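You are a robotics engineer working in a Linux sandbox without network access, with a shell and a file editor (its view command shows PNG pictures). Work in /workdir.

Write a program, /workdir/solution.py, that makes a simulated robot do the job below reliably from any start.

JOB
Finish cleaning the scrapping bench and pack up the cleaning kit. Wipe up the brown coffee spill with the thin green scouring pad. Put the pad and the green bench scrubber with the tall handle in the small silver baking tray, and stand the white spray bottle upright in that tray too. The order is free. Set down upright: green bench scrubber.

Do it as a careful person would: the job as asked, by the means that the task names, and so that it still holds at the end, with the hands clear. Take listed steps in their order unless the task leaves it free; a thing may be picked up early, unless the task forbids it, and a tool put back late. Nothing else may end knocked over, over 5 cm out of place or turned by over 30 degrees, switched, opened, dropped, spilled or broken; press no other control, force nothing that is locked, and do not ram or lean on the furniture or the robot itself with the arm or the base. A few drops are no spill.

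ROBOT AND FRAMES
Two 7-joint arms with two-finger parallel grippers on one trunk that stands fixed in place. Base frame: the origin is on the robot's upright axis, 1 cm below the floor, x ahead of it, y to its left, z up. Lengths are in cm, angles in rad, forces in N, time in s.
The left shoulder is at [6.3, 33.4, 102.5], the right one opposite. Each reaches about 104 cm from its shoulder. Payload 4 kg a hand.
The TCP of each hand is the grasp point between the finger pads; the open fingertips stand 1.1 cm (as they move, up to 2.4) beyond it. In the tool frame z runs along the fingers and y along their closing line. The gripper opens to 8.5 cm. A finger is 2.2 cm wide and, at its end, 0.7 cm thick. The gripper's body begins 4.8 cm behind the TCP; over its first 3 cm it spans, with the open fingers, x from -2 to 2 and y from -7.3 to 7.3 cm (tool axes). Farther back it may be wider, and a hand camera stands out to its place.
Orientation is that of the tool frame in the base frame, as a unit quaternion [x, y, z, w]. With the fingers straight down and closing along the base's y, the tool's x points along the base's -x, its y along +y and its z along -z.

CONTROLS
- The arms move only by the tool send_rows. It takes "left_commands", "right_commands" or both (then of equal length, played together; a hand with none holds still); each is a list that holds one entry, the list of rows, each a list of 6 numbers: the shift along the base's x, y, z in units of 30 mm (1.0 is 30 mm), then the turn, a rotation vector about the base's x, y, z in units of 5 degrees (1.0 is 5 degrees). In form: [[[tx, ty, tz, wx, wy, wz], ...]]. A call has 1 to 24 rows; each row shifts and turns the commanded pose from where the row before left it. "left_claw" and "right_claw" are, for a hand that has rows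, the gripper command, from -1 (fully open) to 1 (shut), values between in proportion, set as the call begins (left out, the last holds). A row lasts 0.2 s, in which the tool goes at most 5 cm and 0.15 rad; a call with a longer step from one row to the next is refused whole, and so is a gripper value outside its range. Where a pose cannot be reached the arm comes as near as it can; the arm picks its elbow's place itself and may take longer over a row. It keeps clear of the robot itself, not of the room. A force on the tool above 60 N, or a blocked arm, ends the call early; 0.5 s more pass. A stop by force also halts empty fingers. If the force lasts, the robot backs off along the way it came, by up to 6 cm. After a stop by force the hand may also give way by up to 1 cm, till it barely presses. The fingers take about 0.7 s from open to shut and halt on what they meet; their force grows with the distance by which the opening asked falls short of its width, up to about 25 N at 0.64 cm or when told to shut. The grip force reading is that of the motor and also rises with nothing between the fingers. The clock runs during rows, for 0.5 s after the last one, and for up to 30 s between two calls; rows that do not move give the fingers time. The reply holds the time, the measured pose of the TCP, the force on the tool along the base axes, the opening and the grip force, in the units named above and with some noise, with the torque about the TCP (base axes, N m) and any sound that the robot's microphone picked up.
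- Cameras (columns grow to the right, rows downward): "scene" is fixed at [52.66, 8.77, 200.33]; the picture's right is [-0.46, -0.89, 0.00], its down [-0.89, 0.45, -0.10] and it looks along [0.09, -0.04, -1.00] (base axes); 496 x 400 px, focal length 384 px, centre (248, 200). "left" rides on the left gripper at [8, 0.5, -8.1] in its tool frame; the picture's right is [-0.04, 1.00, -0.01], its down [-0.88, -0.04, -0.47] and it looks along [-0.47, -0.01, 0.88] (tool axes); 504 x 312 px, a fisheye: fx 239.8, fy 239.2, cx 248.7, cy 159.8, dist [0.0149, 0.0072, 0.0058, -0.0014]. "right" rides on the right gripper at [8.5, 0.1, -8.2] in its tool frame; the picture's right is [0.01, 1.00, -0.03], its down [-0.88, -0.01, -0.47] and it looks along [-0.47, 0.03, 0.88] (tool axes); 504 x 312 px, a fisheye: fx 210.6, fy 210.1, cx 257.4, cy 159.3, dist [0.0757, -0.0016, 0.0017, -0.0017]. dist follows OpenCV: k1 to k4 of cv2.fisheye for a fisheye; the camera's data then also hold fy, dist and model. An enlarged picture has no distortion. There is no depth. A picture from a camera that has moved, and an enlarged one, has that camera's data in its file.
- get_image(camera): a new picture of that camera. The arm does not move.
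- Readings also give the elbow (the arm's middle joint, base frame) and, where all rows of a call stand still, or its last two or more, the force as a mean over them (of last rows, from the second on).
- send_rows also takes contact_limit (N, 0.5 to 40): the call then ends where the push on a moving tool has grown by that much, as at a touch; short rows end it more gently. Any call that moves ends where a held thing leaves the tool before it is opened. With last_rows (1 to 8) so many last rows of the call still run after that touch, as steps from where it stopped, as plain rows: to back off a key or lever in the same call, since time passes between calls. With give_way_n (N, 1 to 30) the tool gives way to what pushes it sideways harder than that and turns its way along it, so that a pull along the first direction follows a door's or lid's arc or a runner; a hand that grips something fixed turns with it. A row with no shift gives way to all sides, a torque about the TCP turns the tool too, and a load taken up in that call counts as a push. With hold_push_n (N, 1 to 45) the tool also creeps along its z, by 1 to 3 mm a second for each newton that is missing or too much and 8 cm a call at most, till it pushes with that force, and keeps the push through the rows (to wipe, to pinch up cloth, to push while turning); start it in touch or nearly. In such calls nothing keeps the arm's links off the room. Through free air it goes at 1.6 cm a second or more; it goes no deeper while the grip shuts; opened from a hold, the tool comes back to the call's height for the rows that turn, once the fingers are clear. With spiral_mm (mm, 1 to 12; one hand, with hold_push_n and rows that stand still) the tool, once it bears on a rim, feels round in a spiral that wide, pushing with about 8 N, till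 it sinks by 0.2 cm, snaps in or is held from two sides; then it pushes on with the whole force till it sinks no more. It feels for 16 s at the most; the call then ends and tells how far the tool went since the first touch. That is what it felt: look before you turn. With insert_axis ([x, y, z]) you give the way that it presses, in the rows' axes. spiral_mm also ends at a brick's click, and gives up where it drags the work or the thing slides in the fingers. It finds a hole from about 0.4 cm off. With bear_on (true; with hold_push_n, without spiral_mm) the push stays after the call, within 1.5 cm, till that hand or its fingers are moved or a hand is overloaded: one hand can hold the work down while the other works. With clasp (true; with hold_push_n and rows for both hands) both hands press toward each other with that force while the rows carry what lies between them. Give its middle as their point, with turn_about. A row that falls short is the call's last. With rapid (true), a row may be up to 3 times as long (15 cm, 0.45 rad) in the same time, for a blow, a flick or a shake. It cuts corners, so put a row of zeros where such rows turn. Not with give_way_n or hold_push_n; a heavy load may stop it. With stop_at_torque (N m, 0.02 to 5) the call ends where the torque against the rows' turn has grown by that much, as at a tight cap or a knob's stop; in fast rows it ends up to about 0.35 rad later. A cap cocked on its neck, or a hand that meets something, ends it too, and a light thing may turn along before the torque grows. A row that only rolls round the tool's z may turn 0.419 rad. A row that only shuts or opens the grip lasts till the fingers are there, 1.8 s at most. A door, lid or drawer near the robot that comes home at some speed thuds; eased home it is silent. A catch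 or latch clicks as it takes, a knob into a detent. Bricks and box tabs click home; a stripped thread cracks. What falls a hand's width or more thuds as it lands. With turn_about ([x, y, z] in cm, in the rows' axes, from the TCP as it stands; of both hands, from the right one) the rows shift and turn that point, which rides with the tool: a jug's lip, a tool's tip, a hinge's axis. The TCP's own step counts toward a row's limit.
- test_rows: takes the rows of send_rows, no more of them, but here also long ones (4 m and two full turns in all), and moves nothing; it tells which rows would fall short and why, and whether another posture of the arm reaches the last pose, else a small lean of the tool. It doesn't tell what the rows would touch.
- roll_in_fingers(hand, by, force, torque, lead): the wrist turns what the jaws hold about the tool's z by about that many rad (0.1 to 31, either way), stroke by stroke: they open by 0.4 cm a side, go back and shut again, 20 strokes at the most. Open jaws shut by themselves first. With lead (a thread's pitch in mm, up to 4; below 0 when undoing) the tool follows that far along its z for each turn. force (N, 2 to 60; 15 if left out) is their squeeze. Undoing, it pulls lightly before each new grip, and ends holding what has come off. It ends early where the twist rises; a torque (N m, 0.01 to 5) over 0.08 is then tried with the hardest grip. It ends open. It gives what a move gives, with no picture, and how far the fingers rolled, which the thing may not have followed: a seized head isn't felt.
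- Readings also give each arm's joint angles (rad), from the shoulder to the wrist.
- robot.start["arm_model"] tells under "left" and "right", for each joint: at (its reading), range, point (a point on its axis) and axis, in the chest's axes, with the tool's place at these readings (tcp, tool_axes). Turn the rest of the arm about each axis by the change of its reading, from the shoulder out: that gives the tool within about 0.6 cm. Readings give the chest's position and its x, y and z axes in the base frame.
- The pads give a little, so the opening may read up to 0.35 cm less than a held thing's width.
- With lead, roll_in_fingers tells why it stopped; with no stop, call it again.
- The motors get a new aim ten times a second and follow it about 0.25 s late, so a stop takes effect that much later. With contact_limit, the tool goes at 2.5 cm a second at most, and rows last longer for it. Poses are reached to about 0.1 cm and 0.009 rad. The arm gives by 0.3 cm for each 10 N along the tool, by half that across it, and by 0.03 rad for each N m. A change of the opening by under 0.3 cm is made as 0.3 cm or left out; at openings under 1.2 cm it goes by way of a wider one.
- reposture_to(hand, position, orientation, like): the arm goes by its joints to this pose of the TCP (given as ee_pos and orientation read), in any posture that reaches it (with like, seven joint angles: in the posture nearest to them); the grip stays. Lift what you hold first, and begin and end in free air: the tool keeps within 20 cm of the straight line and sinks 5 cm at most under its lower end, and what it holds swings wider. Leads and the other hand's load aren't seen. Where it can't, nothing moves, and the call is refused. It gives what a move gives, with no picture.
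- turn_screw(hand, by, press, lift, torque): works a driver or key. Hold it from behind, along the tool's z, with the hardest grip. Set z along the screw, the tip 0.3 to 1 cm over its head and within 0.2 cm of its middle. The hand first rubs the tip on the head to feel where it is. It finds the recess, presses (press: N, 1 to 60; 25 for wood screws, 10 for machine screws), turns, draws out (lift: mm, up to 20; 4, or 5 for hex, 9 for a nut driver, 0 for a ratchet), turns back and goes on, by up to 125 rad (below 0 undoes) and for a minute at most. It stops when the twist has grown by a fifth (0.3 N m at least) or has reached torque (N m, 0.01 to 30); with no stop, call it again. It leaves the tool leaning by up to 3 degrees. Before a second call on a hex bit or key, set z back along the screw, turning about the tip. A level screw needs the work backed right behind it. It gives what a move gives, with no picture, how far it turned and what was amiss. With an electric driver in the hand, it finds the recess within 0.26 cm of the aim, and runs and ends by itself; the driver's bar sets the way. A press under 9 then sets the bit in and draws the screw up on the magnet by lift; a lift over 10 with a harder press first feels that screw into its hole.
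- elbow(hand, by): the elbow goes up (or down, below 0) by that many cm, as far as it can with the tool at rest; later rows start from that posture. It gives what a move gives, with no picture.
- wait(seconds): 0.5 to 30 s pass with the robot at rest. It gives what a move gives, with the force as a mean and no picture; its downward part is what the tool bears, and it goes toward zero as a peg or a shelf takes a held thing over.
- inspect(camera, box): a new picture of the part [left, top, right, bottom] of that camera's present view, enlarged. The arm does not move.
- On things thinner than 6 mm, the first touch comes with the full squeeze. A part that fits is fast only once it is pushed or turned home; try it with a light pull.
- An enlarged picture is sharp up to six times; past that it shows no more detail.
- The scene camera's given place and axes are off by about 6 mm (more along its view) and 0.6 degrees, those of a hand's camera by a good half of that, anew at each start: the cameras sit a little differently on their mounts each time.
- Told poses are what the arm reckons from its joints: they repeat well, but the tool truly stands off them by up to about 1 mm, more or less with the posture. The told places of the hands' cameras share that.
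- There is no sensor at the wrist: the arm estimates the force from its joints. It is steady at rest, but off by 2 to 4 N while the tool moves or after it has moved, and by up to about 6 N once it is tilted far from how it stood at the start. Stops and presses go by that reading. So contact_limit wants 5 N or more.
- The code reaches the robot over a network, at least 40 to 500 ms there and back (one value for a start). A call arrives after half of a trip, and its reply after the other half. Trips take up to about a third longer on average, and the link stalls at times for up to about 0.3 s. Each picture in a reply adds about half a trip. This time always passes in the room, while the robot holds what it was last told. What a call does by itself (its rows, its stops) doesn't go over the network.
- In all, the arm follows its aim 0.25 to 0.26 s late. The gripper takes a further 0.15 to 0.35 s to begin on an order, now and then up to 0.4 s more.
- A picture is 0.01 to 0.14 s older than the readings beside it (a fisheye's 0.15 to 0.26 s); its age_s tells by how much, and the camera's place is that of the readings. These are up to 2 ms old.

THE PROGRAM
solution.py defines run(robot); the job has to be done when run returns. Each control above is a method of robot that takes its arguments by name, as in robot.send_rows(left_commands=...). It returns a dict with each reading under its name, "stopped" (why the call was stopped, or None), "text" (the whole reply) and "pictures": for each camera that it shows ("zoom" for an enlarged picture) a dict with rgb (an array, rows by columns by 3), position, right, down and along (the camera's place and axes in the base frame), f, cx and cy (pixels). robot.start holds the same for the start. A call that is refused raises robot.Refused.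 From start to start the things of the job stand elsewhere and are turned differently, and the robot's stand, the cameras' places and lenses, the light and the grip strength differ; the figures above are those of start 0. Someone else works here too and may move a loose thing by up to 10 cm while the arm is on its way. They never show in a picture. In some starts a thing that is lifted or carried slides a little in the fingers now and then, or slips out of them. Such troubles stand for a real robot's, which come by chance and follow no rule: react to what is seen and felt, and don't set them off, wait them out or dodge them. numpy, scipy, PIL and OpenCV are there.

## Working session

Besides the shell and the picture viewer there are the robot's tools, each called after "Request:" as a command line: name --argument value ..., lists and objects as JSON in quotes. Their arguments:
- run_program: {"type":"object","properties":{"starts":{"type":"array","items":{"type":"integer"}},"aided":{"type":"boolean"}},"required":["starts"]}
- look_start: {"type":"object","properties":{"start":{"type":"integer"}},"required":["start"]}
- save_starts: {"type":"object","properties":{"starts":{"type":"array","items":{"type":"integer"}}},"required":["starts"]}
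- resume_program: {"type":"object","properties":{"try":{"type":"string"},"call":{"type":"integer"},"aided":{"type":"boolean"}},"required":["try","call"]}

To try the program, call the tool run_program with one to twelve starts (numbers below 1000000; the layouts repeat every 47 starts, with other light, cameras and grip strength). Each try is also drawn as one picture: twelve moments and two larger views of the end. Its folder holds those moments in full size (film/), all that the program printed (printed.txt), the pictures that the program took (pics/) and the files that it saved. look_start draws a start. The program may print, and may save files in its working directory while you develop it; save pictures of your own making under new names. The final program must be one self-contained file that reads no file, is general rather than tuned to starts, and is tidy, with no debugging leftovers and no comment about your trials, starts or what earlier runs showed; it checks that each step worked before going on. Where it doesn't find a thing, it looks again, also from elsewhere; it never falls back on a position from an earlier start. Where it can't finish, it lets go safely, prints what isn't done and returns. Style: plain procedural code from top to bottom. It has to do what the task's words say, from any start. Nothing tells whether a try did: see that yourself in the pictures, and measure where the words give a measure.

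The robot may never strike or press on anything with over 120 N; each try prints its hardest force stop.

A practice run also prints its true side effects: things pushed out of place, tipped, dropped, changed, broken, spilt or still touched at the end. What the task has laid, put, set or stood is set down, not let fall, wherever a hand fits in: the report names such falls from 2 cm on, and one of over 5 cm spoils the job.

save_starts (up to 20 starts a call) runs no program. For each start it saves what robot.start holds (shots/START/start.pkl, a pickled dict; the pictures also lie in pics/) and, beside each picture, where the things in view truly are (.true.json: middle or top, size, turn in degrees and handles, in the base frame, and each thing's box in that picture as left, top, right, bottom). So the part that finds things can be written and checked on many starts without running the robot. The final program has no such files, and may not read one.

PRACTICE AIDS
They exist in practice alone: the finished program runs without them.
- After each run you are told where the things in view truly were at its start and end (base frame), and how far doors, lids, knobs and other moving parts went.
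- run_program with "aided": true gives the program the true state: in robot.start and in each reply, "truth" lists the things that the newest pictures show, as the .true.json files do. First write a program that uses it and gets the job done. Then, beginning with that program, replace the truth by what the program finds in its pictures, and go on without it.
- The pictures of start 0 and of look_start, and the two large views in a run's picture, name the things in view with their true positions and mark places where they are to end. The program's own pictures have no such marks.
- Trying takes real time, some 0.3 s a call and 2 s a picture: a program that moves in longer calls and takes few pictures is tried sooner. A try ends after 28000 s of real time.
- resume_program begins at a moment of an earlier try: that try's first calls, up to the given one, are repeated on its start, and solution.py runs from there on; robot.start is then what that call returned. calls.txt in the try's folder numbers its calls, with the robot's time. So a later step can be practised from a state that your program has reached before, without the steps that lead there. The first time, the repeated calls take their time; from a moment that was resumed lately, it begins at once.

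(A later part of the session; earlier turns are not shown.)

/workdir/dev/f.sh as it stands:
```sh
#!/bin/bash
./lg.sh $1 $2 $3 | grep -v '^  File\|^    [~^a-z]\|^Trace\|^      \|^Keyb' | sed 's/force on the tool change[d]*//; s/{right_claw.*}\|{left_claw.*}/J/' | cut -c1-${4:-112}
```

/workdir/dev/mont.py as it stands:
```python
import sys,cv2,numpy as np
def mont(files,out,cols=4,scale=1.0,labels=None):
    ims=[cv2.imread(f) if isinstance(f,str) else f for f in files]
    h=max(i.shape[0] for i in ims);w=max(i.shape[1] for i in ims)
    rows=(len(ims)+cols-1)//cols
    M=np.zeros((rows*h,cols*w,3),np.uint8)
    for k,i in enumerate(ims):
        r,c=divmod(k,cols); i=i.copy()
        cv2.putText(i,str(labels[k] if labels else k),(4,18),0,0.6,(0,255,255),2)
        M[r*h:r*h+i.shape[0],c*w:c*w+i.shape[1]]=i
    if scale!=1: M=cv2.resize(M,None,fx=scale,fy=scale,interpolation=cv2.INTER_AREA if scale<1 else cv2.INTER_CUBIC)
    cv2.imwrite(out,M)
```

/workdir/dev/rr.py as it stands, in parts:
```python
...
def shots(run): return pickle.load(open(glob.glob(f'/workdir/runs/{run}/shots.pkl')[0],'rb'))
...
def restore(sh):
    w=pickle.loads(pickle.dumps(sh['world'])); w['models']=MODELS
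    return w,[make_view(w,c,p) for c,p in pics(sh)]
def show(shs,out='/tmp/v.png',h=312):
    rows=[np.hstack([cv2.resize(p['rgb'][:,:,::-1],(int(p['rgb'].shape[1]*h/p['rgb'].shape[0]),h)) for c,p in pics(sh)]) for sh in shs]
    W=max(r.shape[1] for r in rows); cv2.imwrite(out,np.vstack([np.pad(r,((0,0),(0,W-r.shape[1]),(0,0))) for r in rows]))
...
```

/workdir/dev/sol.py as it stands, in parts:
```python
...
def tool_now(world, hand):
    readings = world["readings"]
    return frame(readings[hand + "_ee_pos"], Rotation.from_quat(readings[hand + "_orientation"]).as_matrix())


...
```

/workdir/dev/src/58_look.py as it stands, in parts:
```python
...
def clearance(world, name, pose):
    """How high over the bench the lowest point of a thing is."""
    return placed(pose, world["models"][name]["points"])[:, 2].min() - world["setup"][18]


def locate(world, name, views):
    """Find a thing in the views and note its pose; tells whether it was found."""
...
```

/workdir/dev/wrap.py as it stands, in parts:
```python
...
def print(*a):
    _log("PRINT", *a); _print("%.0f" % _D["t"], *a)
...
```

Request:
run_program --starts '[49,52,54,55,56,63,65,67]' --aided true

```text
start 49: the program ran to its end; ended at 598 s after 267 calls; force stops 0; side effects: none; picture: runs/021_start49/film.png
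truly, at the start (base frame, cm): scouring pad middle [80.4, 4.0, 91.9], turned -27.0 degrees; baking tray middle [62.3, 27.5, 92.4], turned 82.0 degrees; bench scrubber middle [92.8, 32.4, 101.6], turned 111.0 degrees; sanitiser bottle middle [89.2, -22.2, 104.9], turned 157.0 degrees
truly, at the end (base frame, cm): scouring pad middle [60.1, 35.0, 92.3], turned 84.0 degrees; baking tray middle [62.3, 27.6, 92.4], turned 82.0 degrees; bench scrubber middle [61.0, 20.0, 102.0], turned -8.0 degrees; sanitiser bottle middle [69.9, 32.4, 105.3], turned -94.0 degrees; sanitiser bottle trigger middle [70.1, 36.1, 114.3], turned to -0.0 degrees (shut 0.0, open 20.0)
truly, parts that move: sanitiser bottle trigger turns from 0 (shut) to 20 (open) degrees: -0 at the start, -0 to -0 on the way, -0 at the end
166 Trouble: test drop pad
281 Trouble: test drop bottle
281 Trouble: the bottle is out of sight
281 Trouble: the bottle is out of sight
596 Done: the spill is wiped up and the kit stands in the tray.
t 596 cpu 80

start 52: the program ran to its end; ended at 565 s after 302 calls; force stops 0; side effects: none; picture: runs/021_start52/film.png
truly, at the start (base frame, cm): scouring pad middle [73.4, -19.8, 92.0], turned -134.0 degrees; baking tray middle [57.8, 11.0, 92.6], turned -166.0 degrees; bench scrubber middle [89.7, 29.9, 101.7], turned -32.0 degrees; sanitiser bottle middle [75.9, -39.0, 105.1], turned 31.0 degrees
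truly, at the end (base frame, cm): scouring pad middle [64.6, 9.0, 92.4], turned -168.0 degrees; baking tray middle [57.8, 11.0, 92.6], turned -166.0 degrees; bench scrubber middle [50.2, 9.1, 102.1], turned -76.0 degrees; sanitiser bottle middle [62.8, 18.3, 105.5], turned -166.0 degrees; sanitiser bottle trigger middle [66.3, 19.2, 114.5], turned to -0.0 degrees (shut 0.0, open 20.0)
truly, parts that move: sanitiser bottle trigger turns from 0 (shut) to 20 (open) degrees: -0 at the start, -0 to -0 on the way, -0 at the end; mug cupboard right door turns from 0 (shut) to 105 (open) degrees: 0 at the start, 0 to 0 on the way, 0 at the end; mug cupboard left door turns from 0 (shut) to 105 (open) degrees: 0 at the start, 0 to 0 on the way, 0 at the end
189 Trouble: test drop pad
387 Trouble: test drop bottle
564 Done: the spill is wiped up and the kit stands in the tray.
t 564 cpu 89

start 54: the program ran to its end; ended at 383 s after 197 calls; force stops 0; side effects: none; picture: runs/021_start54/film.png
truly, at the start (base frame, cm): scouring pad middle [78.2, -23.6, 93.4], turned 111.0 degrees; baking tray middle [64.5, 20.3, 94.0], turned 50.0 degrees; bench scrubber middle [93.5, 15.1, 103.1], turned 152.0 degrees; sanitiser bottle middle [89.2, -15.8, 106.5], turned 100.0 degrees
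truly, at the end (base frame, cm): scouring pad middle [63.6, 26.7, 93.8], turned -122.0 degrees; baking tray middle [64.5, 20.3, 94.0], turned 50.0 degrees; bench scrubber middle [58.6, 13.4, 103.5], turned 141.0 degrees; sanitiser bottle middle [72.8, 21.7, 106.9], turned 50.0 degrees; sanitiser bottle trigger middle [70.4, 19.0, 115.9], turned to -0.0 degrees (shut 0.0, open 20.0)
truly, parts that move: sanitiser bottle trigger turns from 0 (shut) to 20 (open) degrees: -0 at the start, -0 to -0 on the way, -0 at the end; rinse tap lever turns from 0 (shut) to 60 (open) degrees: -0 at the start, -0 to -0 on the way, -0 at the end
150 Trouble: test drop pad
234 Trouble: test drop scrubber
382 Done: the spill is wiped up and the kit stands in the tray.
t 382 cpu 61

start 55: the program ran to its end; ended at 577 s after 259 calls; force stops 0; side effects: none; picture: runs/021_start55/film.png
truly, at the start (base frame, cm): scouring pad middle [73.2, -11.5, 92.3], turned 147.0 degrees; baking tray middle [61.4, 14.1, 92.9], turned 168.0 degrees; bench scrubber middle [73.3, 35.0, 102.0], turned -145.0 degrees; sanitiser bottle middle [94.1, -36.8, 105.4], turned -157.0 degrees
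truly, at the end (base frame, cm): scouring pad middle [58.6, 18.7, 92.7], turned 165.0 degrees; baking tray middle [61.4, 14.1, 92.9], turned 168.0 degrees; bench scrubber middle [70.2, 12.3, 102.4], turned -101.0 degrees; sanitiser bottle middle [54.2, 10.0, 105.8], turned 167.0 degrees; sanitiser bottle trigger middle [57.8, 9.2, 114.8], turned to -0.0 degrees (shut 0.0, open 20.0)
truly, parts that move: rinse tap lever turns from 0 (shut) to 60 (open) degrees: -0 at the start, -0 to -0 on the way, -0 at the end; sanitiser bottle trigger turns from 0 (shut) to 20 (open) degrees: -0 at the start, -0 to -0 on the way, -0 at the end; mug cupboard right door turns from 0 (shut) to 105 (open) degrees: 18.9 at the start, 18.9 to 18.9 on the way, 18.9 at the end
169 Trouble: test drop pad
280 Trouble: test drop scrubber
575 Done: the spill is wiped up and the kit stands in the tray.
t 575 cpu 76

start 56: the program ran to its end; ended at 799 s after 381 calls; force stops 0; side effects: none; picture: runs/021_start56/film.png
truly, at the start (base frame, cm): scouring pad middle [58.4, -0.2, 93.0], turned -6.0 degrees; baking tray middle [60.4, 25.2, 93.5], turned 174.0 degrees; bench scrubber middle [87.0, -42.9, 102.7], turned 24.0 degrees; sanitiser bottle middle [91.0, 26.9, 106.0], turned -73.0 degrees
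truly, at the end (base frame, cm): scouring pad middle [66.5, 28.8, 93.4], turned -6.0 degrees; baking tray middle [60.5, 25.2, 93.5], turned 174.0 degrees; bench scrubber middle [52.2, 26.0, 103.1], turned 84.0 degrees; sanitiser bottle middle [66.2, 19.2, 106.4], turned -6.0 degrees; sanitiser bottle trigger middle [62.5, 19.6, 115.5], turned to -0.0 degrees (shut 0.0, open 20.0)
truly, parts that move: sanitiser bottle trigger turns from 0 (shut) to 20 (open) degrees: -0 at the start, -0 to -0 on the way, -0 at the end; rinse tap lever turns from 0 (shut) to 60 (open) degrees: -0 at the start, -0 to -0 on the way, -0 at the end
149 Trouble: test drop pad
258 Trouble: test drop bottle
798 Done: the spill is wiped up and the kit stands in the tray.
t 798 cpu 100

start 63: the program ran to its end; ended at 457 s after 238 calls; force stops 0; side effects: none; picture: runs/021_start63/film.png
truly, at the start (base frame, cm): scouring pad middle [49.6, -62.8, 91.6], turned -173.0 degrees; baking tray middle [54.8, -34.0, 92.1], turned -47.0 degrees; bench scrubber middle [94.1, -39.5, 101.3], turned -58.0 degrees; sanitiser bottle middle [54.1, -90.5, 104.6], turned 116.0 degrees
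truly, at the end (base frame, cm): scouring pad middle [48.0, -32.6, 92.0], turned 133.0 degrees; baking tray middle [54.8, -34.0, 92.1], turned -47.0 degrees; bench scrubber middle [60.5, -40.2, 101.7], turned -138.0 degrees; sanitiser bottle middle [54.9, -25.6, 105.0], turned 132.0 degrees; sanitiser bottle trigger middle [57.4, -28.3, 114.0], turned to -0.0 degrees (shut 0.0, open 20.0); mug middle [48.2, -79.6, 150.8], turned 162.0 degrees
truly, parts that move: sanitiser bottle trigger turns from 0 (shut) to 20 (open) degrees: -0 at the start, -0 to -0 on the way, -0 at the end; cloth cupboard left door turns from 0 (shut) to 105 (open) degrees: 0 at the start, 0 to 0 on the way, 0 at the end; mug cupboard left door turns from 0 (shut) to 105 (open) degrees: 0 at the start, 0 to 0 on the way, 0 at the end
150 Trouble: test drop pad
285 Trouble: test drop scrubber
456 Done: the spill is wiped up and the kit stands in the tray.
t 456 cpu 72

start 65: the program ran to its end; ended at 398 s after 180 calls; force stops 0; side effects: scouring pad was dropped, not set down; scouring pad was let fall 8 cm into its place; picture: runs/021_start65/film.png
truly, at the start (base frame, cm): scouring pad middle [65.2, 8.6, 92.1], turned 20.0 degrees; baking tray middle [51.2, 36.8, 92.6], turned 69.0 degrees; bench scrubber middle [90.5, -19.8, 101.8], turned 97.0 degrees; sanitiser bottle middle [80.6, 37.2, 105.1], turned -88.0 degrees
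truly, at the end (base frame, cm): scouring pad middle [50.8, 44.1, 92.5], turned 79.0 degrees; baking tray middle [47.2, 37.4, 92.6], turned 80.0 degrees; bench scrubber middle [45.7, 29.9, 102.2], turned 170.0 degrees; sanitiser bottle middle [41.8, 45.0, 105.5], turned -99.0 degrees
truly, parts that move: sanitiser bottle trigger turns from 0 (shut) to 20 (open) degrees: -0 at the start, -0 to -0 on the way, -0 at the end; rinse tap lever turns from 0 (shut) to 60 (open) degrees: -0 at the start, -0 to -0 on the way, -0 at the end
146 Trouble: test drop pad
256 Trouble: test drop bottle
395 Done: the spill is wiped up and the kit stands in the tray.
t 395 cpu 53

start 67: the program ran to its end; ended at 405 s after 177 calls; force stops 0; side effects: sanitiser spray tipped; sanitiser spray on the floor; sanitiser spray was dropped, not set down; picture: runs/021_start67/film.png
truly, at the start (base frame, cm): scouring pad middle [77.3, -8.5, 91.6], turned 146.0 degrees; baking tray middle [63.6, 30.6, 92.1], turned -74.0 degrees; bench scrubber middle [87.9, 45.9, 101.3], turned -110.0 degrees; sanitiser bottle middle [93.7, 8.1, 104.6], turned 178.0 degrees
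truly, at the end (base frame, cm): scouring pad middle [64.0, 36.8, 92.0], turned 104.0 degrees; baking tray middle [63.6, 30.7, 92.1], turned -74.0 degrees; bench scrubber middle [87.9, 45.9, 101.3], turned -110.0 degrees
truly, parts that move: sanitiser bottle trigger turns from 0 (shut) to 20 (open) degrees: -0 at the start, -0 to -0 on the way, -0 at the end
147 Trouble: test drop pad
236 Trouble: row 1 steps farther than a row can; nothing moved
244 Trouble: the left arm was stopped on its way
326 Trouble: not found: bottle
405 Trouble: not found: bottle
405 Not done: the bottle is not packed in the tray
405 Not done: the scrubber is not packed in the tray
t 405 cpu 78
```

```bash
cd /workdir/dev && for s in 49 52 54 55 56 63 65 67; do echo $s: $(grep -v "views\|send\|repo\| OK \|NOT F\|survey\|drag\|press_pad\|MOVED pad" ../runs/021_start$s/log.txt | awk '$1>55{if($3=="MOVED")printf "%s:M%s(%s) ",$1,substr($4,1,3),$NF; else if($3=="PRINT") printf "%s:! ",$1; else printf "%s ",substr($3,1,8)}'); done; n=$(grep -m1 "row 1" ../runs/021_start67/log.txt | awk '{print $1}'); ./f.sh 021_start67 $((n-4)) $((n+12)) 130
```

```text
49: 68:! step_awa pack_pad nudge_pa take_hol 111:! set_down 114:! set_down 117:! let_go 119:Mbot(25) 121:Mbot(28) 124:Mbot(91) stand_up take_hol set_down let_go take_hol set_down let_go 206:Mbot(2) take_hol set_down let_go 267:!
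52: pinch_pa 89:! step_awa pack_pad nudge_pa pack_pad nudge_pa take_hol set_down let_go take_hol 197:! step_awa stand_up take_hol set_down let_go take_hol set_down let_go 302:!
54: 67:! step_awa pack_pad nudge_pa take_hol 107:! step_awa take_hol set_down let_go take_hol set_down let_go 197:!
55: 63:! step_awa pack_pad nudge_pa take_hol 109:! step_awa stand_up take_hol set_down let_go take_hol set_down let_go take_hol set_down let_go 259:!
56: 68:! step_awa pack_pad nudge_pa pack_pad slide_pa set_asid take_hol 114:! set_down let_go pack_pad slide_pa pinch_pa lay_pad take_hol set_down let_go take_hol set_down let_go 381:!
63: 68:! step_awa pack_pad nudge_pa pack_pad nudge_pa take_hol 135:! step_awa take_hol set_down let_go take_hol set_down let_go 238:!
65: 57:! step_awa pack_pad nudge_pa take_hol 98:! set_down 102:Mtra(0) let_go 117:Mbot(2) take_hol set_down let_go 180:!
67: 73:! step_awa pack_pad nudge_pa take_hol 117:! step_awa 118:Mbot(17) 121:Mbot(16) 122:Mbot(12) 122:! 123:Mbot(13) 124:Mbot(15) 125:Mbot(16) 126:Mbot(90) 127:Mbot(92) 151:! 177:! 177:! 177:!
113 send l 2 [93.3 8.3 110.5] F[-2 -1 -9] w3.04 in[-5.5 -0.1 1.6] z13.7 tilt1
114 send l 10 [88.3 9.5 112.0] F[-3 -2 1] w3.04 in[-6.7 -0.2 3.8] z13.7 tilt3
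115 send l 4 [88.6 9.5 114.0] F[-1 -2 -11] w0.00 in[-8.0 -0.1 4.4] z14.3 tilt10
116 send l 18 [83.6 13.3 115.0] F[1 -1 -9] w0.00 STOP4 held thing left the tool; in[-8.2 -0.0 4.4] z15.0 tilt13
117 REFUSED send_rows row 1 steps farther than a row can; nothing moved [] []
117 PRINT Trouble: row 1 steps farther than a row can; nothing moved
117 step_away
118 MOVED bottle [-0.4 -0.1 -0.3] 17
    #17 bottle m0.47 [83.1 13.3 -165.0] err [-0.1 0.1 -0.3] yaw 0.0 lean 13.3/14
121 MOVED bottle [-8.4 0.1 -0.1] 16
121 send l 8 [75.6 13.5 114.7] F[-2 -2 -8] w0.00 {cl: 12}
122 MOVED bottle [-5.1 15.4 7.5] 12
122 repo l 70 30 122 stopped (left hand): the held thing left the tool; the comma
122 PRINT Trouble: the left arm was stopped on its way
123 MOVED bottle [-10.3 7.9 0.4] 13
123 repo l 60 38 123 
124 MOVED bottle [-11.3 -1.7 -1.3] 15
124 repo l 49 36 122 
125 MOVED bottle [-7.5 4.2 1.7] 16
125 repo l 42 41 123 
126 MOVED bottle [5.3 -32.6 -108.3] 90
126 send l 1 [41.7 40.7 123.3] F[-0 -1 -3] w6.05 J
126 survey
127 MOVED bottle [6.6 -1.5 -3.9] 92
    #18 pad m0.71 [64.4 37.0 -75.9] err [0.4 0.2 -0.1] yaw 0.1 
    #18 bottle NOT FOUND m0.11 [83.1 13.3 -165.0] err [30.8 8.3 103.7] yaw -151.0 lean 13.3/91
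    #18 bottle NOT FOUND m0.18 [83.1 13.3 -165.0] err [30.8 8.3 103.7] yaw -151.0 lean 13.3/91
```

```bash
cd /workdir/dev && python - <<'E'
from rr import *
a=shots('021_start67'); b=shots('021_start49'); k=[i for i,s in enumerate(b) if s['call']>111][0]
show([a[17],b[k]],h=270)
w,v=restore(a[17]); locate(w,'bottle',v); p=w['poses']['bottle']; g=np.linalg.inv(p)@tool_now(w,'left'); print(g.round(2),clearance(w,'bottle',p))
E
./f.sh 021_start67 108 113 130;  ./f.sh 021_start49 107 125 130 | grep -v "pad m\|tray\|scrubber"; ./f.sh 021_start65 95 108 130 | grep -v "pad m"; ./f.sh 021_start65 115 118;  ./f.sh 021_start49 204 208
```

```text
[[ 0.06  0.4  -0.92  4.38]
 [-0.01  0.92  0.4  -1.79]
 [ 1.   -0.01  0.06 21.96]
 [ 0.    0.    0.    1.  ]] 0.5469790782730399
    #15 bottle m0.42 [94.0 7.9 -178.6] err [0.6 -0.1 -0.1] yaw 3.4 
109 send l 6 [93.2 8.3 110.3] F[-2 -1 -1] w5.96 {cl: 12}
    #16 bottle m0.39 [93.7 8.2 -178.3] err [0.3 0.1 -0.1] yaw 3.7 
112 send l 1 [93.1 8.3 110.3] F[-3 -1 -1] w3.04 J
113 send l 2 [93.3 8.3 110.5] F[-2 -1 -9] w3.04 in[-5.5 -0.1 1.6] z13.7 tilt1
107 send l 5 [76.0 -13.5 115.2] F[5 3 -12] w2.97 in[-6.1 -0.1 1.4] z17.6 tilt5
108 send l 10 [73.2 5.5 115.0] F[6 5 -13] w2.92 in[-6.1 0.0 1.6] z17.3 tilt8
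109 send l 4 [71.9 13.3 115.3] F[6 4 -4] w5.47 J in[-10.5 3.4 1.1] z13.4 tilt22
110 send l 5 [64.5 10.2 113.1] F[6 4 -7] w5.47 in[-7.5 2.2 6.9] z13.2 tilt26
111 send l 1 [64.6 10.2 113.1] F[6 4 -4] w2.76 J in[-7.1 3.3 7.0] z13.5 tilt22
111 PRINT Trouble: test drop bottle
111 set_down
    #17 bottle NOT FOUND m0.32 [65.1 10.2 -142.8] err [-5.8 1.2 2.4] yaw 9.2 lean 0.6/22
114 PRINT Trouble: the bottle is out of sight
114 set_down
    #18 bottle NOT FOUND m0.32 [65.1 10.2 -142.8] err [-5.8 1.2 2.4] yaw 9.2 lean 0.6/22
117 PRINT Trouble: the bottle is out of sight
118 send l 24 [64.6 10.2 113.1] F[7 4 -6] w2.76 {cl: 7} STOP3  in[-7.2 3.2 7.0] z13.6 tilt22
118 let_go
119 MOVED bottle [0.1 0.9 -0.2] 25
119 send l 1 [64.5 10.2 113.1] F[7 4 -6] w4.39 J
120 send l 1 [64.6 10.2 113.1] F[7 5 -6] w4.39
121 MOVED bottle [-1.5 -0.1 -0.2] 28
121 send l 7 [61.4 8.7 113.1] F[5 6 -7] w4.44
124 MOVED bottle [-17.0 -0.9 -10.3] 91
124 send l 5 [55.4 6.2 113.1] F[7 5 -5] w4.39
95 send l 5 [77.5 43.7 114.4] F[-3 3 -9] w3.08 in[-5.3 -0.3 1.0] z17.5 tilt0
96 send l 4 [70.2 45.5 114.3] F[0 1 -5] w5.52 J in[-8.9 -0.3 2.0] z13.9 tilt10
97 send l 5 [62.6 48.1 112.2] F[-0 2 -3] w5.56 in[-7.5 -0.2 4.9] z13.1 tilt28
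98 send l 1 [62.6 48.0 112.2] F[-1 2 0] w5.40 J in[-7.5 -0.3 4.7] z13.2 tilt27
98 PRINT Trouble: test drop bottle
98 set_down
    #14 bottle m0.63 [72.6 43.4 -114.4] err [0.0 -0.0 -0.0] yaw -0.4 lean 27.9/28
102 MOVED pad [-5.2 1.4 0.0] 0
102 MOVED tray [-4.0 0.6 0.0] 0
102 send l 9 [62.5 48.0 118.3] F[-3 2 -8] w5.32 in[-7.7 -0.0 4.5] z17.9 tilt4
    #15 bottle m0.60 [62.4 48.1 -113.7] err [-0.1 -0.1 0.0] yaw 0.3 lean 3.4/4
106 send l 7 [52.7 46.2 118.3] F[0 2 -10] w5.32 in[-7.7 0.0 4.4] z17.9 tilt1
115 send l 5 [40.9 44.1 115.4] F[-2 2 -9] w5.32 in[-7.8 0.0 4.4] z15.0 tilt1
116 send l 9 [40.9 44.1 114.3] F[-1 1 -6] w5.28 {cl: 5} STOP7  in[-7.7 0.2 4.3] z14.0 tilt1
116 let_go
117 MOVED bottle [-0.2 0.3 0.0] 2
117 send l 1 [40.9 44.1 114.2] F[-2 1 -5] w6.88 J
118 send l 3 [40.9 44.1 113.2] F[-2 -0 1] w6.92
204 send l 4 [68.8 32.6 112.9] F[7 6 -14] w2.99 in[-5.9 -0.2 2.0] z15.3 tilt3
205 send l 9 [68.7 32.6 111.8] F[7 4 -11] w2.99 {cl: 5} STOP8  in[-6.0 -0.2 2.0] z14.1 tilt3
205 let_go
206 MOVED bottle [0.1 -0.5 -0.1] 2
206 send l 1 [68.7 32.6 111.7] F[8 4 -6] w4.65 J
207 send l 1 [68.7 32.7 111.2] F[8 4 -6] w4.60
208 send l 7 [66.1 30.3 111.2] F[8 6 -7] w4.60
```

View /tmp/v.png

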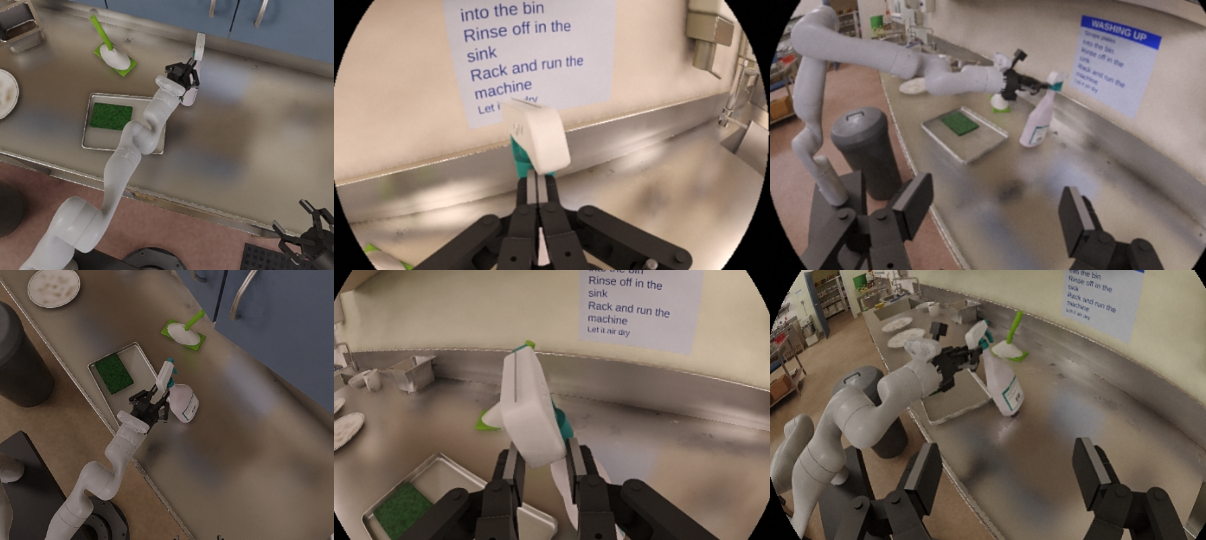

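```bash
cd /workdir/dev && wc -l src/*.py && cat src/62_carry.py
```

```text
   94 src/00_head.py
   27 src/05_shapes.py
   82 src/10_geometry.py
   91 src/20_arms.py
   50 src/25_calls.py
  105 src/30_room.py
  116 src/40_travel.py
   74 src/50_cameras.py
  157 src/55_things.py
   98 src/57_lines.py
  111 src/58_look.py
  102 src/60_places.py
  375 src/62_carry.py
  165 src/65_slide.py
  173 src/70_pad.py
   97 src/90_run.py
 1917 total

# ---------------------------------------------------------------- planning to carry the scrubber and the bottle

def grips_for(name, fallen=False):
    """Tool poses in a thing's frame from which to hold it, and their costs; a fallen thing is held from more sides.

    The hold is near the fingertips, since the fingers curl round what lies deeper between them.
    """
    if name == "bottle":
        holds = [(angle, *hold[2:]) for hold in (FALLEN_NECK_HOLDS if fallen else NECK_HOLDS)
                 for angle in np.arange(-180, 180, 7.5) if hold[0] <= abs(angle) <= hold[1]]
        azimuth, height, pitch, costs = np.array(holds).T
        grips = backed(frame(height[:, None] * UP, aim(azimuth, pitch)), 0.95)
    else:
        azimuth, pitch = combinations(np.arange(0, 360, 10), np.arange(-45, 61, 15) if fallen else (8, 20, 35, 50))
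        fingers = aim(azimuth, pitch)[:, :, 2]
        closing = np.cross(fingers, HANDLE_AXIS)
        across = length(closing)
        closing /= across[:, None]
        points = HANDLE_TOP - np.interp(across, (0.65, 0.85), (4.0, 6.5))[:, None] * HANDLE_AXIS
        grips = backed(frame(points, np.stack([np.cross(closing, fingers), closing, fingers], -1)), 1.15)
        grips, costs = grips[across > 0.65], (((pitch - 20) / 30) ** 2 + 8 * (1 - across))[across > 0.65]
    if fallen:
        return np.concatenate([grips, grips @ frame(rotation=turn("z", 180))]), np.append(costs, costs + 10)
    return grips, costs


def within_strength(arm, name, joints):
    """The tool poses, nearer to the shoulder if need be, at which the arm can lift what it has gripped."""
    tools = chain(arm, joints)[2]
    lacking = np.maximum(1.0 - spare_torque(arm, joints, WEIGHTS[name]), 0)
    return shifted(tools, 2.4 * lacking[..., None] * heading(bearing(arm["shoulder"] - tools[..., :3, 3])))


def way_out(name, tools):
    """The direction in which a hand leaves a standing thing: backward, but not upward under the bottle's head."""
    back = -tools[..., :3, 2]
    return np.where((name == "bottle") & (back[..., 2:] > 0), heading(bearing(back)), back)


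def arrival_costs(world, hand, name, tools, costs):
    """The costs, with those added of holding a thing at these tool poses and of drawing the open hand back."""
    joints, there = stance(world, hand, tools, CLEAR_WIDTH, [name])
    costs = costs + there + unease(spare_torque(world["arms"][hand], joints, WEIGHTS[name]), 2.5)
    chosen, totals = cheapest(costs, 150), np.full(len(tools), 2 * BLOCKED)
    away = shifted(tools[chosen], RETREAT * way_out(name, tools[chosen]))
    totals[chosen] = costs[chosen] + stance(world, hand, away, CLEAR_WIDTH, [name])[1]
    return totals


def carrying_costs(world, hand, name, joints, ways, grips):
    """The joint angles and the cost at each tool pose of each way, with a thing held in that way's grip."""
    trail, costs = along(world, hand, joints, ways, 3.0, [name])
    carried = ways @ np.linalg.inv(grips)[:, None]
    costs += crowding(world, hand, placed(carried, world["models"][name]["skin"]), 0, [name, "bench", "tray", "pad"])
    return trail, costs + np.clip(4 - offsets_from(world["poses"]["bench"], spot_of(carried))[..., 0], 0, 10)


def plan_way(world, hand, name, joints, grips, costs, places):
    """Of the holds that these joint angles have on a thing, the best one, with its low way to the best place."""
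    arm, (poses, place_costs) = world["arms"][hand], places
    hold, place = combinations(np.arange(len(grips)), np.arange(len(poses)))
    starts, ends = chain(arm, joints)[2][hold], poses[place] @ grips[hold]
    costs = costs[hold] + place_costs[place] + np.sqrt(apart(starts, ends))
    chosen = cheapest(arrival_costs(world, hand, name, ends, costs), 16)
    if not len(chosen):
        return None
    chosen, detour = combinations(chosen, np.arange(len(DETOURS)))
    hold, place, starts, ends, costs = (values[chosen] for values in (hold, place, starts, ends, costs))
    upright = on_bench(world, spot_of(starts @ np.linalg.inv(grips[hold])), CARRYING_HEIGHT) @ grips[hold]
    lifted = shifted(upright, (starts - upright)[:, :3, 3] * (1, 1, 0))
    over = shifted(ends, (lifted - ends)[:, :3, 3] * UP)
    aside = DETOURS[detour, :1] * heading(DETOURS[detour, 1])
    stops = shifted(between(lifted, over, 5)[:, [0, 3, 4]], aside[:, None] * [[1], [1], [0]])
    stops = np.concatenate([lifted[:, None], stops], 1)
    ways = np.concatenate([lifted[:, None], between(stops[:, :-1], stops[:, 1:], 10).reshape(-1, 30, 4, 4)], 1)
    trail, way_costs = carrying_costs(world, hand, name, joints[hold], ways, grips[hold])
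    way_costs += unease(spare_torque(arm, trail, WEIGHTS[name]) + 0.5, 1.5)
    leaving = shifted(ends[:, None], np.linspace(0, RETREAT * way_out(name, ends), 4, axis=1))
    costs += way_costs[:, 1:].max(1) + 2 * way_costs[:, 1:].mean(1) + DETOURS[detour, 0] / 6
    costs += along(world, hand, trail[:, -1], leaving, CLEAR_WIDTH, [name])[1].max(1)
    best = costs.argmin()
    plan = {"cost": costs[best], "hold": hold[best], "place": poses[place[best]], "stops": stops[best]}
    return plan if plan["cost"] < BLOCKED else None


def best_plan(plans):
    return min(filter(None, plans), key=lambda plan: plan["cost"], default=None)


def approaches(world, hand, name, grips, liking):
    """For each hold on a thing: the joint angles in front of it and at it, and the cost of closing in.

    After troubles in a row, chance enters the costs so that other holds get their turn.
    """
    tools, width = world["poses"][name] @ grips, CLEAR_WIDTH
    joints, costs = stance(world, hand, backed(tools, STAND_OFF), width)
    trail, entering = along(world, hand, joints, between(backed(tools, STAND_OFF), tools, 4), width, [name])
    costs += liking + entering.max(1) + 3 * np.sqrt(np.abs(joints - joints_now(world, hand)).max(1))
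    return joints, trail[:, -1], costs + RANDOM.uniform(0, 15 * max(world["troubles"] - 1, 0), len(costs))


def plan_carry(world, name, places):
    """The hand, hold and way that bring a thing to one of the places best, or None."""
    (grips, liking), plans = grips_for(name), []
    tools = world["poses"][name] @ grips
    for hand in HANDS:
        joints, gripping, costs = approaches(world, hand, name, grips, liking)
        drawn = within_strength(world["arms"][hand], name, gripping)
        trail, drawing = along(world, hand, gripping, between(tools, drawn, 2), 3.0, [name])
        distance = length((drawn - tools)[:, :3, 3])
        drawing = drawing.max(1) + foot_crowding(world, name, spot_of(drawn @ np.linalg.inv(grips)), 3.0)
        costs += distance + (distance > 0.5) * drawing
        chosen = cheapest(costs, 50)
        if len(chosen) and len(places[0]):
            plan = plan_way(world, hand, name, trail[chosen, -1], grips[chosen], costs[chosen], places)
            best = plan and chosen[plan["hold"]]
            plans.append(plan and {**plan, "name": name, "hand": hand, "joints": joints[best], "grip": grips[best]})
    return best_plan(plans)


def supposing(world, name, pose):
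    return {**world, "poses": {**world["poses"], name: pose}}


def stopovers(world, name, goals):
    """Free poses on the bench from which a hand can take a thing on to one of the goals, and their costs."""
    (poses, costs), (grips, liking) = bench_places(world, name), grips_for(name)
    onward = np.full(len(poses), BLOCKED)
    for hand in HANDS:
        arriving = arrival_costs(world, hand, name, (goals[0][:, None] @ grips).reshape(-1, 4, 4),
                                 (goals[1][:, None] + liking).ravel()).reshape(-1, len(grips)).min(0, initial=BLOCKED)
        for grip in cheapest(arriving, 8):
            onward = np.minimum(onward, arrival_costs(world, hand, name, poses @ grips[grip], arriving[grip]))
    return poses, costs + onward


def plan_packing(world, name, goals):
    """The best way to carry a thing to one of the goals, if need be with a stop for taking a new hold; or None."""
    plan = plan_carry(world, name, goals)
    if plan:
        return {**plan, "places": tray_places, "goal": plan["place"]}
    poses, costs = stopovers(world, name, goals)
    for _ in range(3):
        plan = plan_carry(world, name, (poses, costs))
        if plan is None:
            break
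        onward = plan_carry(supposing(world, name, plan["place"]), name, goals)
        if onward:
            return {**plan, "cost": plan["cost"] + onward["cost"], "places": bench_places, "goal": onward["place"]}
        costs = costs + BLOCKED * (apart(poses, plan["place"]) < 12)
    return None


def plan_both(world):
    """The best first carry when both tall things are still to be packed, counting what it leaves for the second."""
    plans = []
    for first, second in (TALL, TALL[::-1]):
        poses, costs = tray_places(world, first)
        for _ in range(4):
            plan = plan_packing(world, first, (poses, costs))
            if plan is None or plans and plan["cost"] + 25 > best_plan(plans)["cost"]:
                break
            costs = costs + BLOCKED * (length((poses - plan["goal"])[:, :3, 3]) < 4)
            later = supposing(world, first, plan["goal"])
            rest = plan_packing(later, second, tray_places(later, second))
            plans.append({**plan, "cost": plan["cost"] + (rest["cost"] if rest else BLOCKED)})
    return best_plan(plans)


def low_path(world, name, goal, count):
    """Poses that lead a thing to a goal while its lowest point stays down."""
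    pose, skin = world["poses"][name], world["models"][name]["skin"]
    poses, floor = between(pose, goal, count), placed(pose, skin)[:, 2].min() + 0.6
    return shifted(poses, (floor - placed(poses, skin)[..., 2].min(-1))[..., None] * UP)


def raising_goals(world, name, shoulder):
    """Poses to which a fallen thing can be brought, upright or else only nearer to a shoulder, and their costs."""
    pose, skin = world["poses"][name], world["models"][name]["skin"]
    swing, drawn = combinations(np.arange(-150, 151, 30), (0, 6, 12, 20, 28))
    shift = drawn[:, None] * heading(bearing(shoulder - pose[:3, 3]))
    neck = frame(placed(pose, [15 * UP])[0])
    upright = on_bench(world, spot_of(pose) + shift + swing[:, None] * UP)
    lying = neck @ frame(shift, turn("z", swing[:, None] / 3)) @ np.linalg.inv(neck) @ pose
    goals = np.concatenate([upright, lying[drawn > 0]])
    costs = np.append(np.abs(swing) / 20 + drawn / 2, (150 + np.abs(swing) / 10 - 2 * drawn)[drawn > 0])
    swept = placed(low_path(world, name, goals, 8), skin)
    brushing = unease(box_gaps(world, "tray", swept).min((0, 3)) - 1.0, 2.0)
    brushing = worsening(brushing).max(1) + brushing[:, -1]
    depth = offsets_from(world["poses"]["bench"], swept[:, -1].mean(1))[:, 0]
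    return goals, costs + (np.append(drawn, drawn[drawn > 0]) > 0) * (brushing + unease(depth - 8, 8))


def plan_raising(world, name):
    """The hand, hold and goal with which a fallen thing is best stood up again or drawn nearer, or None."""
    (grips, liking), plans = grips_for(name, fallen=True), []
    grazing = supposing(world, "bench", shifted(world["poses"]["bench"], -1.1 * UP))
    for hand, arm in world["arms"].items():
        joints, gripping, costs = approaches(grazing, hand, name, grips, liking)
        goals, goal_costs = raising_goals(world, name, arm["shoulder"])
        hold, goal = combinations(cheapest(costs, 12), cheapest(goal_costs, len(goals)))
        if len(hold):
            ways = low_path(world, name, goals[goal], 10) @ grips[hold, None]
            trail, way_costs = carrying_costs(grazing, hand, name, gripping[hold], ways, grips[hold])
            lifting = unease(spare_torque(arm, trail[:, -1], WEIGHTS[name]), 2.5) * (goals[goal, 2, 2] > 0.99)
            costs = costs[hold] + goal_costs[goal] + worsening(way_costs).max(1) + way_costs[:, 3:].max(1) + lifting
            plans += [{"cost": costs[best], "name": name, "hand": hand, "joints": joints[hold[best]],
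                       "grip": grips[hold[best]], "place": goals[goal[best]]} for best in cheapest(costs, 1)]
    return best_plan(plans)


# ---------------------------------------------------------------- carrying the scrubber and the bottle

def holding(world):
    load = world["load"]
    return bool(load) and opening(world, load["hand"]) > HELD_WIDTHS[load["name"]][0]


def shut_on(robot, world, hand, name, pose):
    """Shut the jaws on a thing at this pose; tells whether they hold it."""
    least, most = HELD_WIDTHS[name]
    if least < set_jaws(robot, world, hand, 0.0) < most:
        world["load"] = {"hand": hand, "name": name, "grip": np.linalg.inv(pose) @ tool_now(world, hand)}
    return bool(world["load"])


def touch_down(robot, world, hand, tool, force):
    """Lower the hand to about this pose, till it bears on something; gives how far above the pose that is."""
    move(robot, world, hand, shifted(tool, 1.3 * UP), step=0.7)
    for _ in range(2):
        move(robot, world, hand, shifted(tool, -1.0 * UP), step=0.25, contact_limit=force)
        above = (tool_now(world, hand) - tool)[2, 3]
        if above < 0.5:
            break
    return above


def draw_back(robot, world, hand, name, way):
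    """Draw the open hand back this way and tell whether the thing stays; if it comes along, it is put back."""
    start, pose = tool_now(world, hand), world["poses"][name]
    for distance in (3.5, RETREAT):
        move(robot, world, hand, shifted(start, distance * way), step=distance / 7)
        views = take_views(robot, world, ("scene", hand))
        accept(world, name, fit_freely(world, name, [pose, shifted(pose, distance * way)], views), 0.4)
        if (world["poses"][name] @ np.linalg.inv(pose) @ start - start)[:3, 3] @ way > distance / 2:
            move(robot, world, hand, start, step=0.7)
            world["poses"][name] = pose
            return False
    return True


def let_go(robot, world):
    """Leave a held thing where it rests.

    Wide jaws can hook the bottle's trigger and a rising hand its head, so the jaws open little and leave level.
    """
    load, world["load"] = world["load"], {}
    hand, name = load["hand"], load["name"]
    tool, width = tool_now(world, hand), opening(world, hand)
    world["poses"][name] = tool @ np.linalg.inv(load["grip"])
    under_head = name == "bottle" and lean(world["poses"][name]) < 45
    way = way_out(name, tool) if under_head else -tool[:3, 2]
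    sinking = np.clip(load["grip"][2, 3] - 19.4, 0, 1.2)
    for wider, lower in RELEASES:
        set_jaws(robot, world, hand, min(width + wider, OPEN))
        move(robot, world, hand, shifted(tool, -(sinking + lower) * under_head * UP), step=0.5)
        if draw_back(robot, world, hand, name, way):
            return
    move(robot, world, hand, shifted(tool, RETREAT * way), step=0.5)
    raise RuntimeError(f"the {name} clings to the fingers")


def favouring(world, plan):
    """The places that a plan chose from, as they are now, with a liking for the one it chose."""
    poses, costs = plan["places"](world, plan["name"])
    return poses, costs + np.minimum(3 * apart(poses, plan["place"]), 50)


def take_hold(robot, world, plan):
    """Close in on a thing in steps, with a look after each since it may have been moved, and grip it."""
    name, hand = plan["name"], plan["hand"]
    lift_fingers(robot, world)
    set_jaws(robot, world, hand, CLEAR_WIDTH)
    reach_out(robot, world, hand, plan["joints"])
    stand_off = tool_now(world, hand)
    require(look(robot, world, name, FEET), f"the {name} is out of sight")
    require(apart(backed(world["poses"][name] @ plan["grip"], STAND_OFF), stand_off) < 2.5, f"the {name} has moved")
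    for distance in (5.0, 0.0):
        move(robot, world, hand, backed(world["poses"][name] @ plan["grip"], distance), step=1.0, contact_limit=12)
        if not (look(robot, world, name, cameras=("scene", hand))
                and apart(backed(world["poses"][name] @ plan["grip"], distance), tool_now(world, hand)) < 1.2):
            move(robot, world, hand, stand_off)
            raise RuntimeError(f"the {name} is not where it was")
    if not shut_on(robot, world, hand, name, world["poses"][name]):
        set_jaws(robot, world, hand, CLEAR_WIDTH)
        move(robot, world, hand, stand_off, step=1.0)
        raise RuntimeError(f"the jaws missed the {name}")


def lift(robot, world):
    """Lift the held thing; where it is too heavy at arm's length, it is first drawn nearer."""
    hand, name = world["load"]["hand"], world["load"]["name"]
    arm, height = world["arms"][hand], tool_now(world, hand)[2, 3]
    for _ in range(3):
        drawn = within_strength(arm, name, joints_now(world, hand))
        if apart(drawn, tool_now(world, hand)) > 0.7:
            move(robot, world, hand, shifted(tool_now(world, hand), UP), step=0.5)
            move(robot, world, hand, shifted(drawn, (tool_now(world, hand) - drawn)[2, 3] * UP), step=0.5)
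        move(robot, world, hand, shifted(drawn, (height + CARRYING_HEIGHT - drawn[2, 3]) * UP), step=0.7)
        if tool_now(world, hand)[2, 3] > height + CARRYING_HEIGHT - 1.0:
            return
        arm["torque"] -= 1.0 + max(spare_torque(arm, joints_now(world, hand), WEIGHTS[name]), 0)
    raise RuntimeError(f"the {hand} arm does not lift the {name}")


def set_down(robot, world, plan):
    """Carry the held thing to its place, seeing every so often that it hangs right, and stand it there."""
    load, hand, name = world["load"], world["load"]["hand"], world["load"]["name"]
    for count in range(14):
        require(holding(world), f"the {name} slipped out of the fingers")
        require(look(robot, world, name, FEET), f"the {name} is out of sight")
        way = plan_way(world, hand, name, joints_now(world, hand)[None], load["grip"][None], np.zeros(1),
                       favouring(world, plan))
        require(way, f"there is no way to carry the {name}")
        stops, over = way["stops"], way["stops"][-1]
        if apart(over, tool_now(world, hand)) > 1.5 + count / 6:
            path = np.concatenate([steps(tool_now(world, hand), stops[0], 0.7), *map(steps, stops[:-1], stops[1:])])
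            follow(robot, world, hand, np.array_split(path, len(path) // ROWS_BETWEEN_LOOKS + 1)[0])
            continue
        move(robot, world, hand, over, step=0.7)
        above = touch_down(robot, world, hand, way["place"] @ load["grip"], 5)
        require(holding(world), f"the {name} slipped out of the fingers")
        if above < 0.7 or look(robot, world, name) and stands(world, name):
            let_go(robot, world)
            return
        move(robot, world, hand, over, step=0.7)
    raise RuntimeError(f"the {name} does not come down on its place")


def carry(robot, world, plan):
    take_hold(robot, world, plan)
    lift(robot, world)
    set_down(robot, world, plan)


def set_aside(robot, world, names):
    """Carry the first of these things that a hand can take to a free place on the bench."""
    plan = next(filter(None, (plan_carry(world, name, bench_places(world, name)) for name in names)), None)
    require(plan, f"no hand can take the {names[0]}")
    carry(robot, world, {**plan, "places": bench_places})


def stand_up(robot, world, names):
    """Stand one of these fallen things up on the bench, or draw it nearer for that."""
    plan = best_plan([plan_raising(world, name) for name in names])
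    require(plan, f"no hand can raise the {names[0]}")
    take_hold(robot, world, plan)
    name, hand, grip = plan["name"], plan["hand"], world["load"]["grip"]
    follow(robot, world, hand, low_path(world, name, plan["place"], 48) @ grip)
    if lean(plan["place"]) < LEVEL:
        set_down(robot, world, {**plan, "places": bench_places})
    else:
        move(robot, world, hand, shifted(tool_now(world, hand), -0.4 * UP))
        let_go(robot, world)


def pack_tall(robot, world, names):
    """Bring one of these things on toward the tray; if the other tall one bars that, it is taken out again."""
    plan = plan_both(world) if len(names) == 2 else plan_packing(world, names[0], tray_places(world, names[0]))
    if plan:
        carry(robot, world, plan)
    else:
        set_aside(robot, world, RANDOM.permutation([name for name in TALL if [name] != names]).tolist())
```

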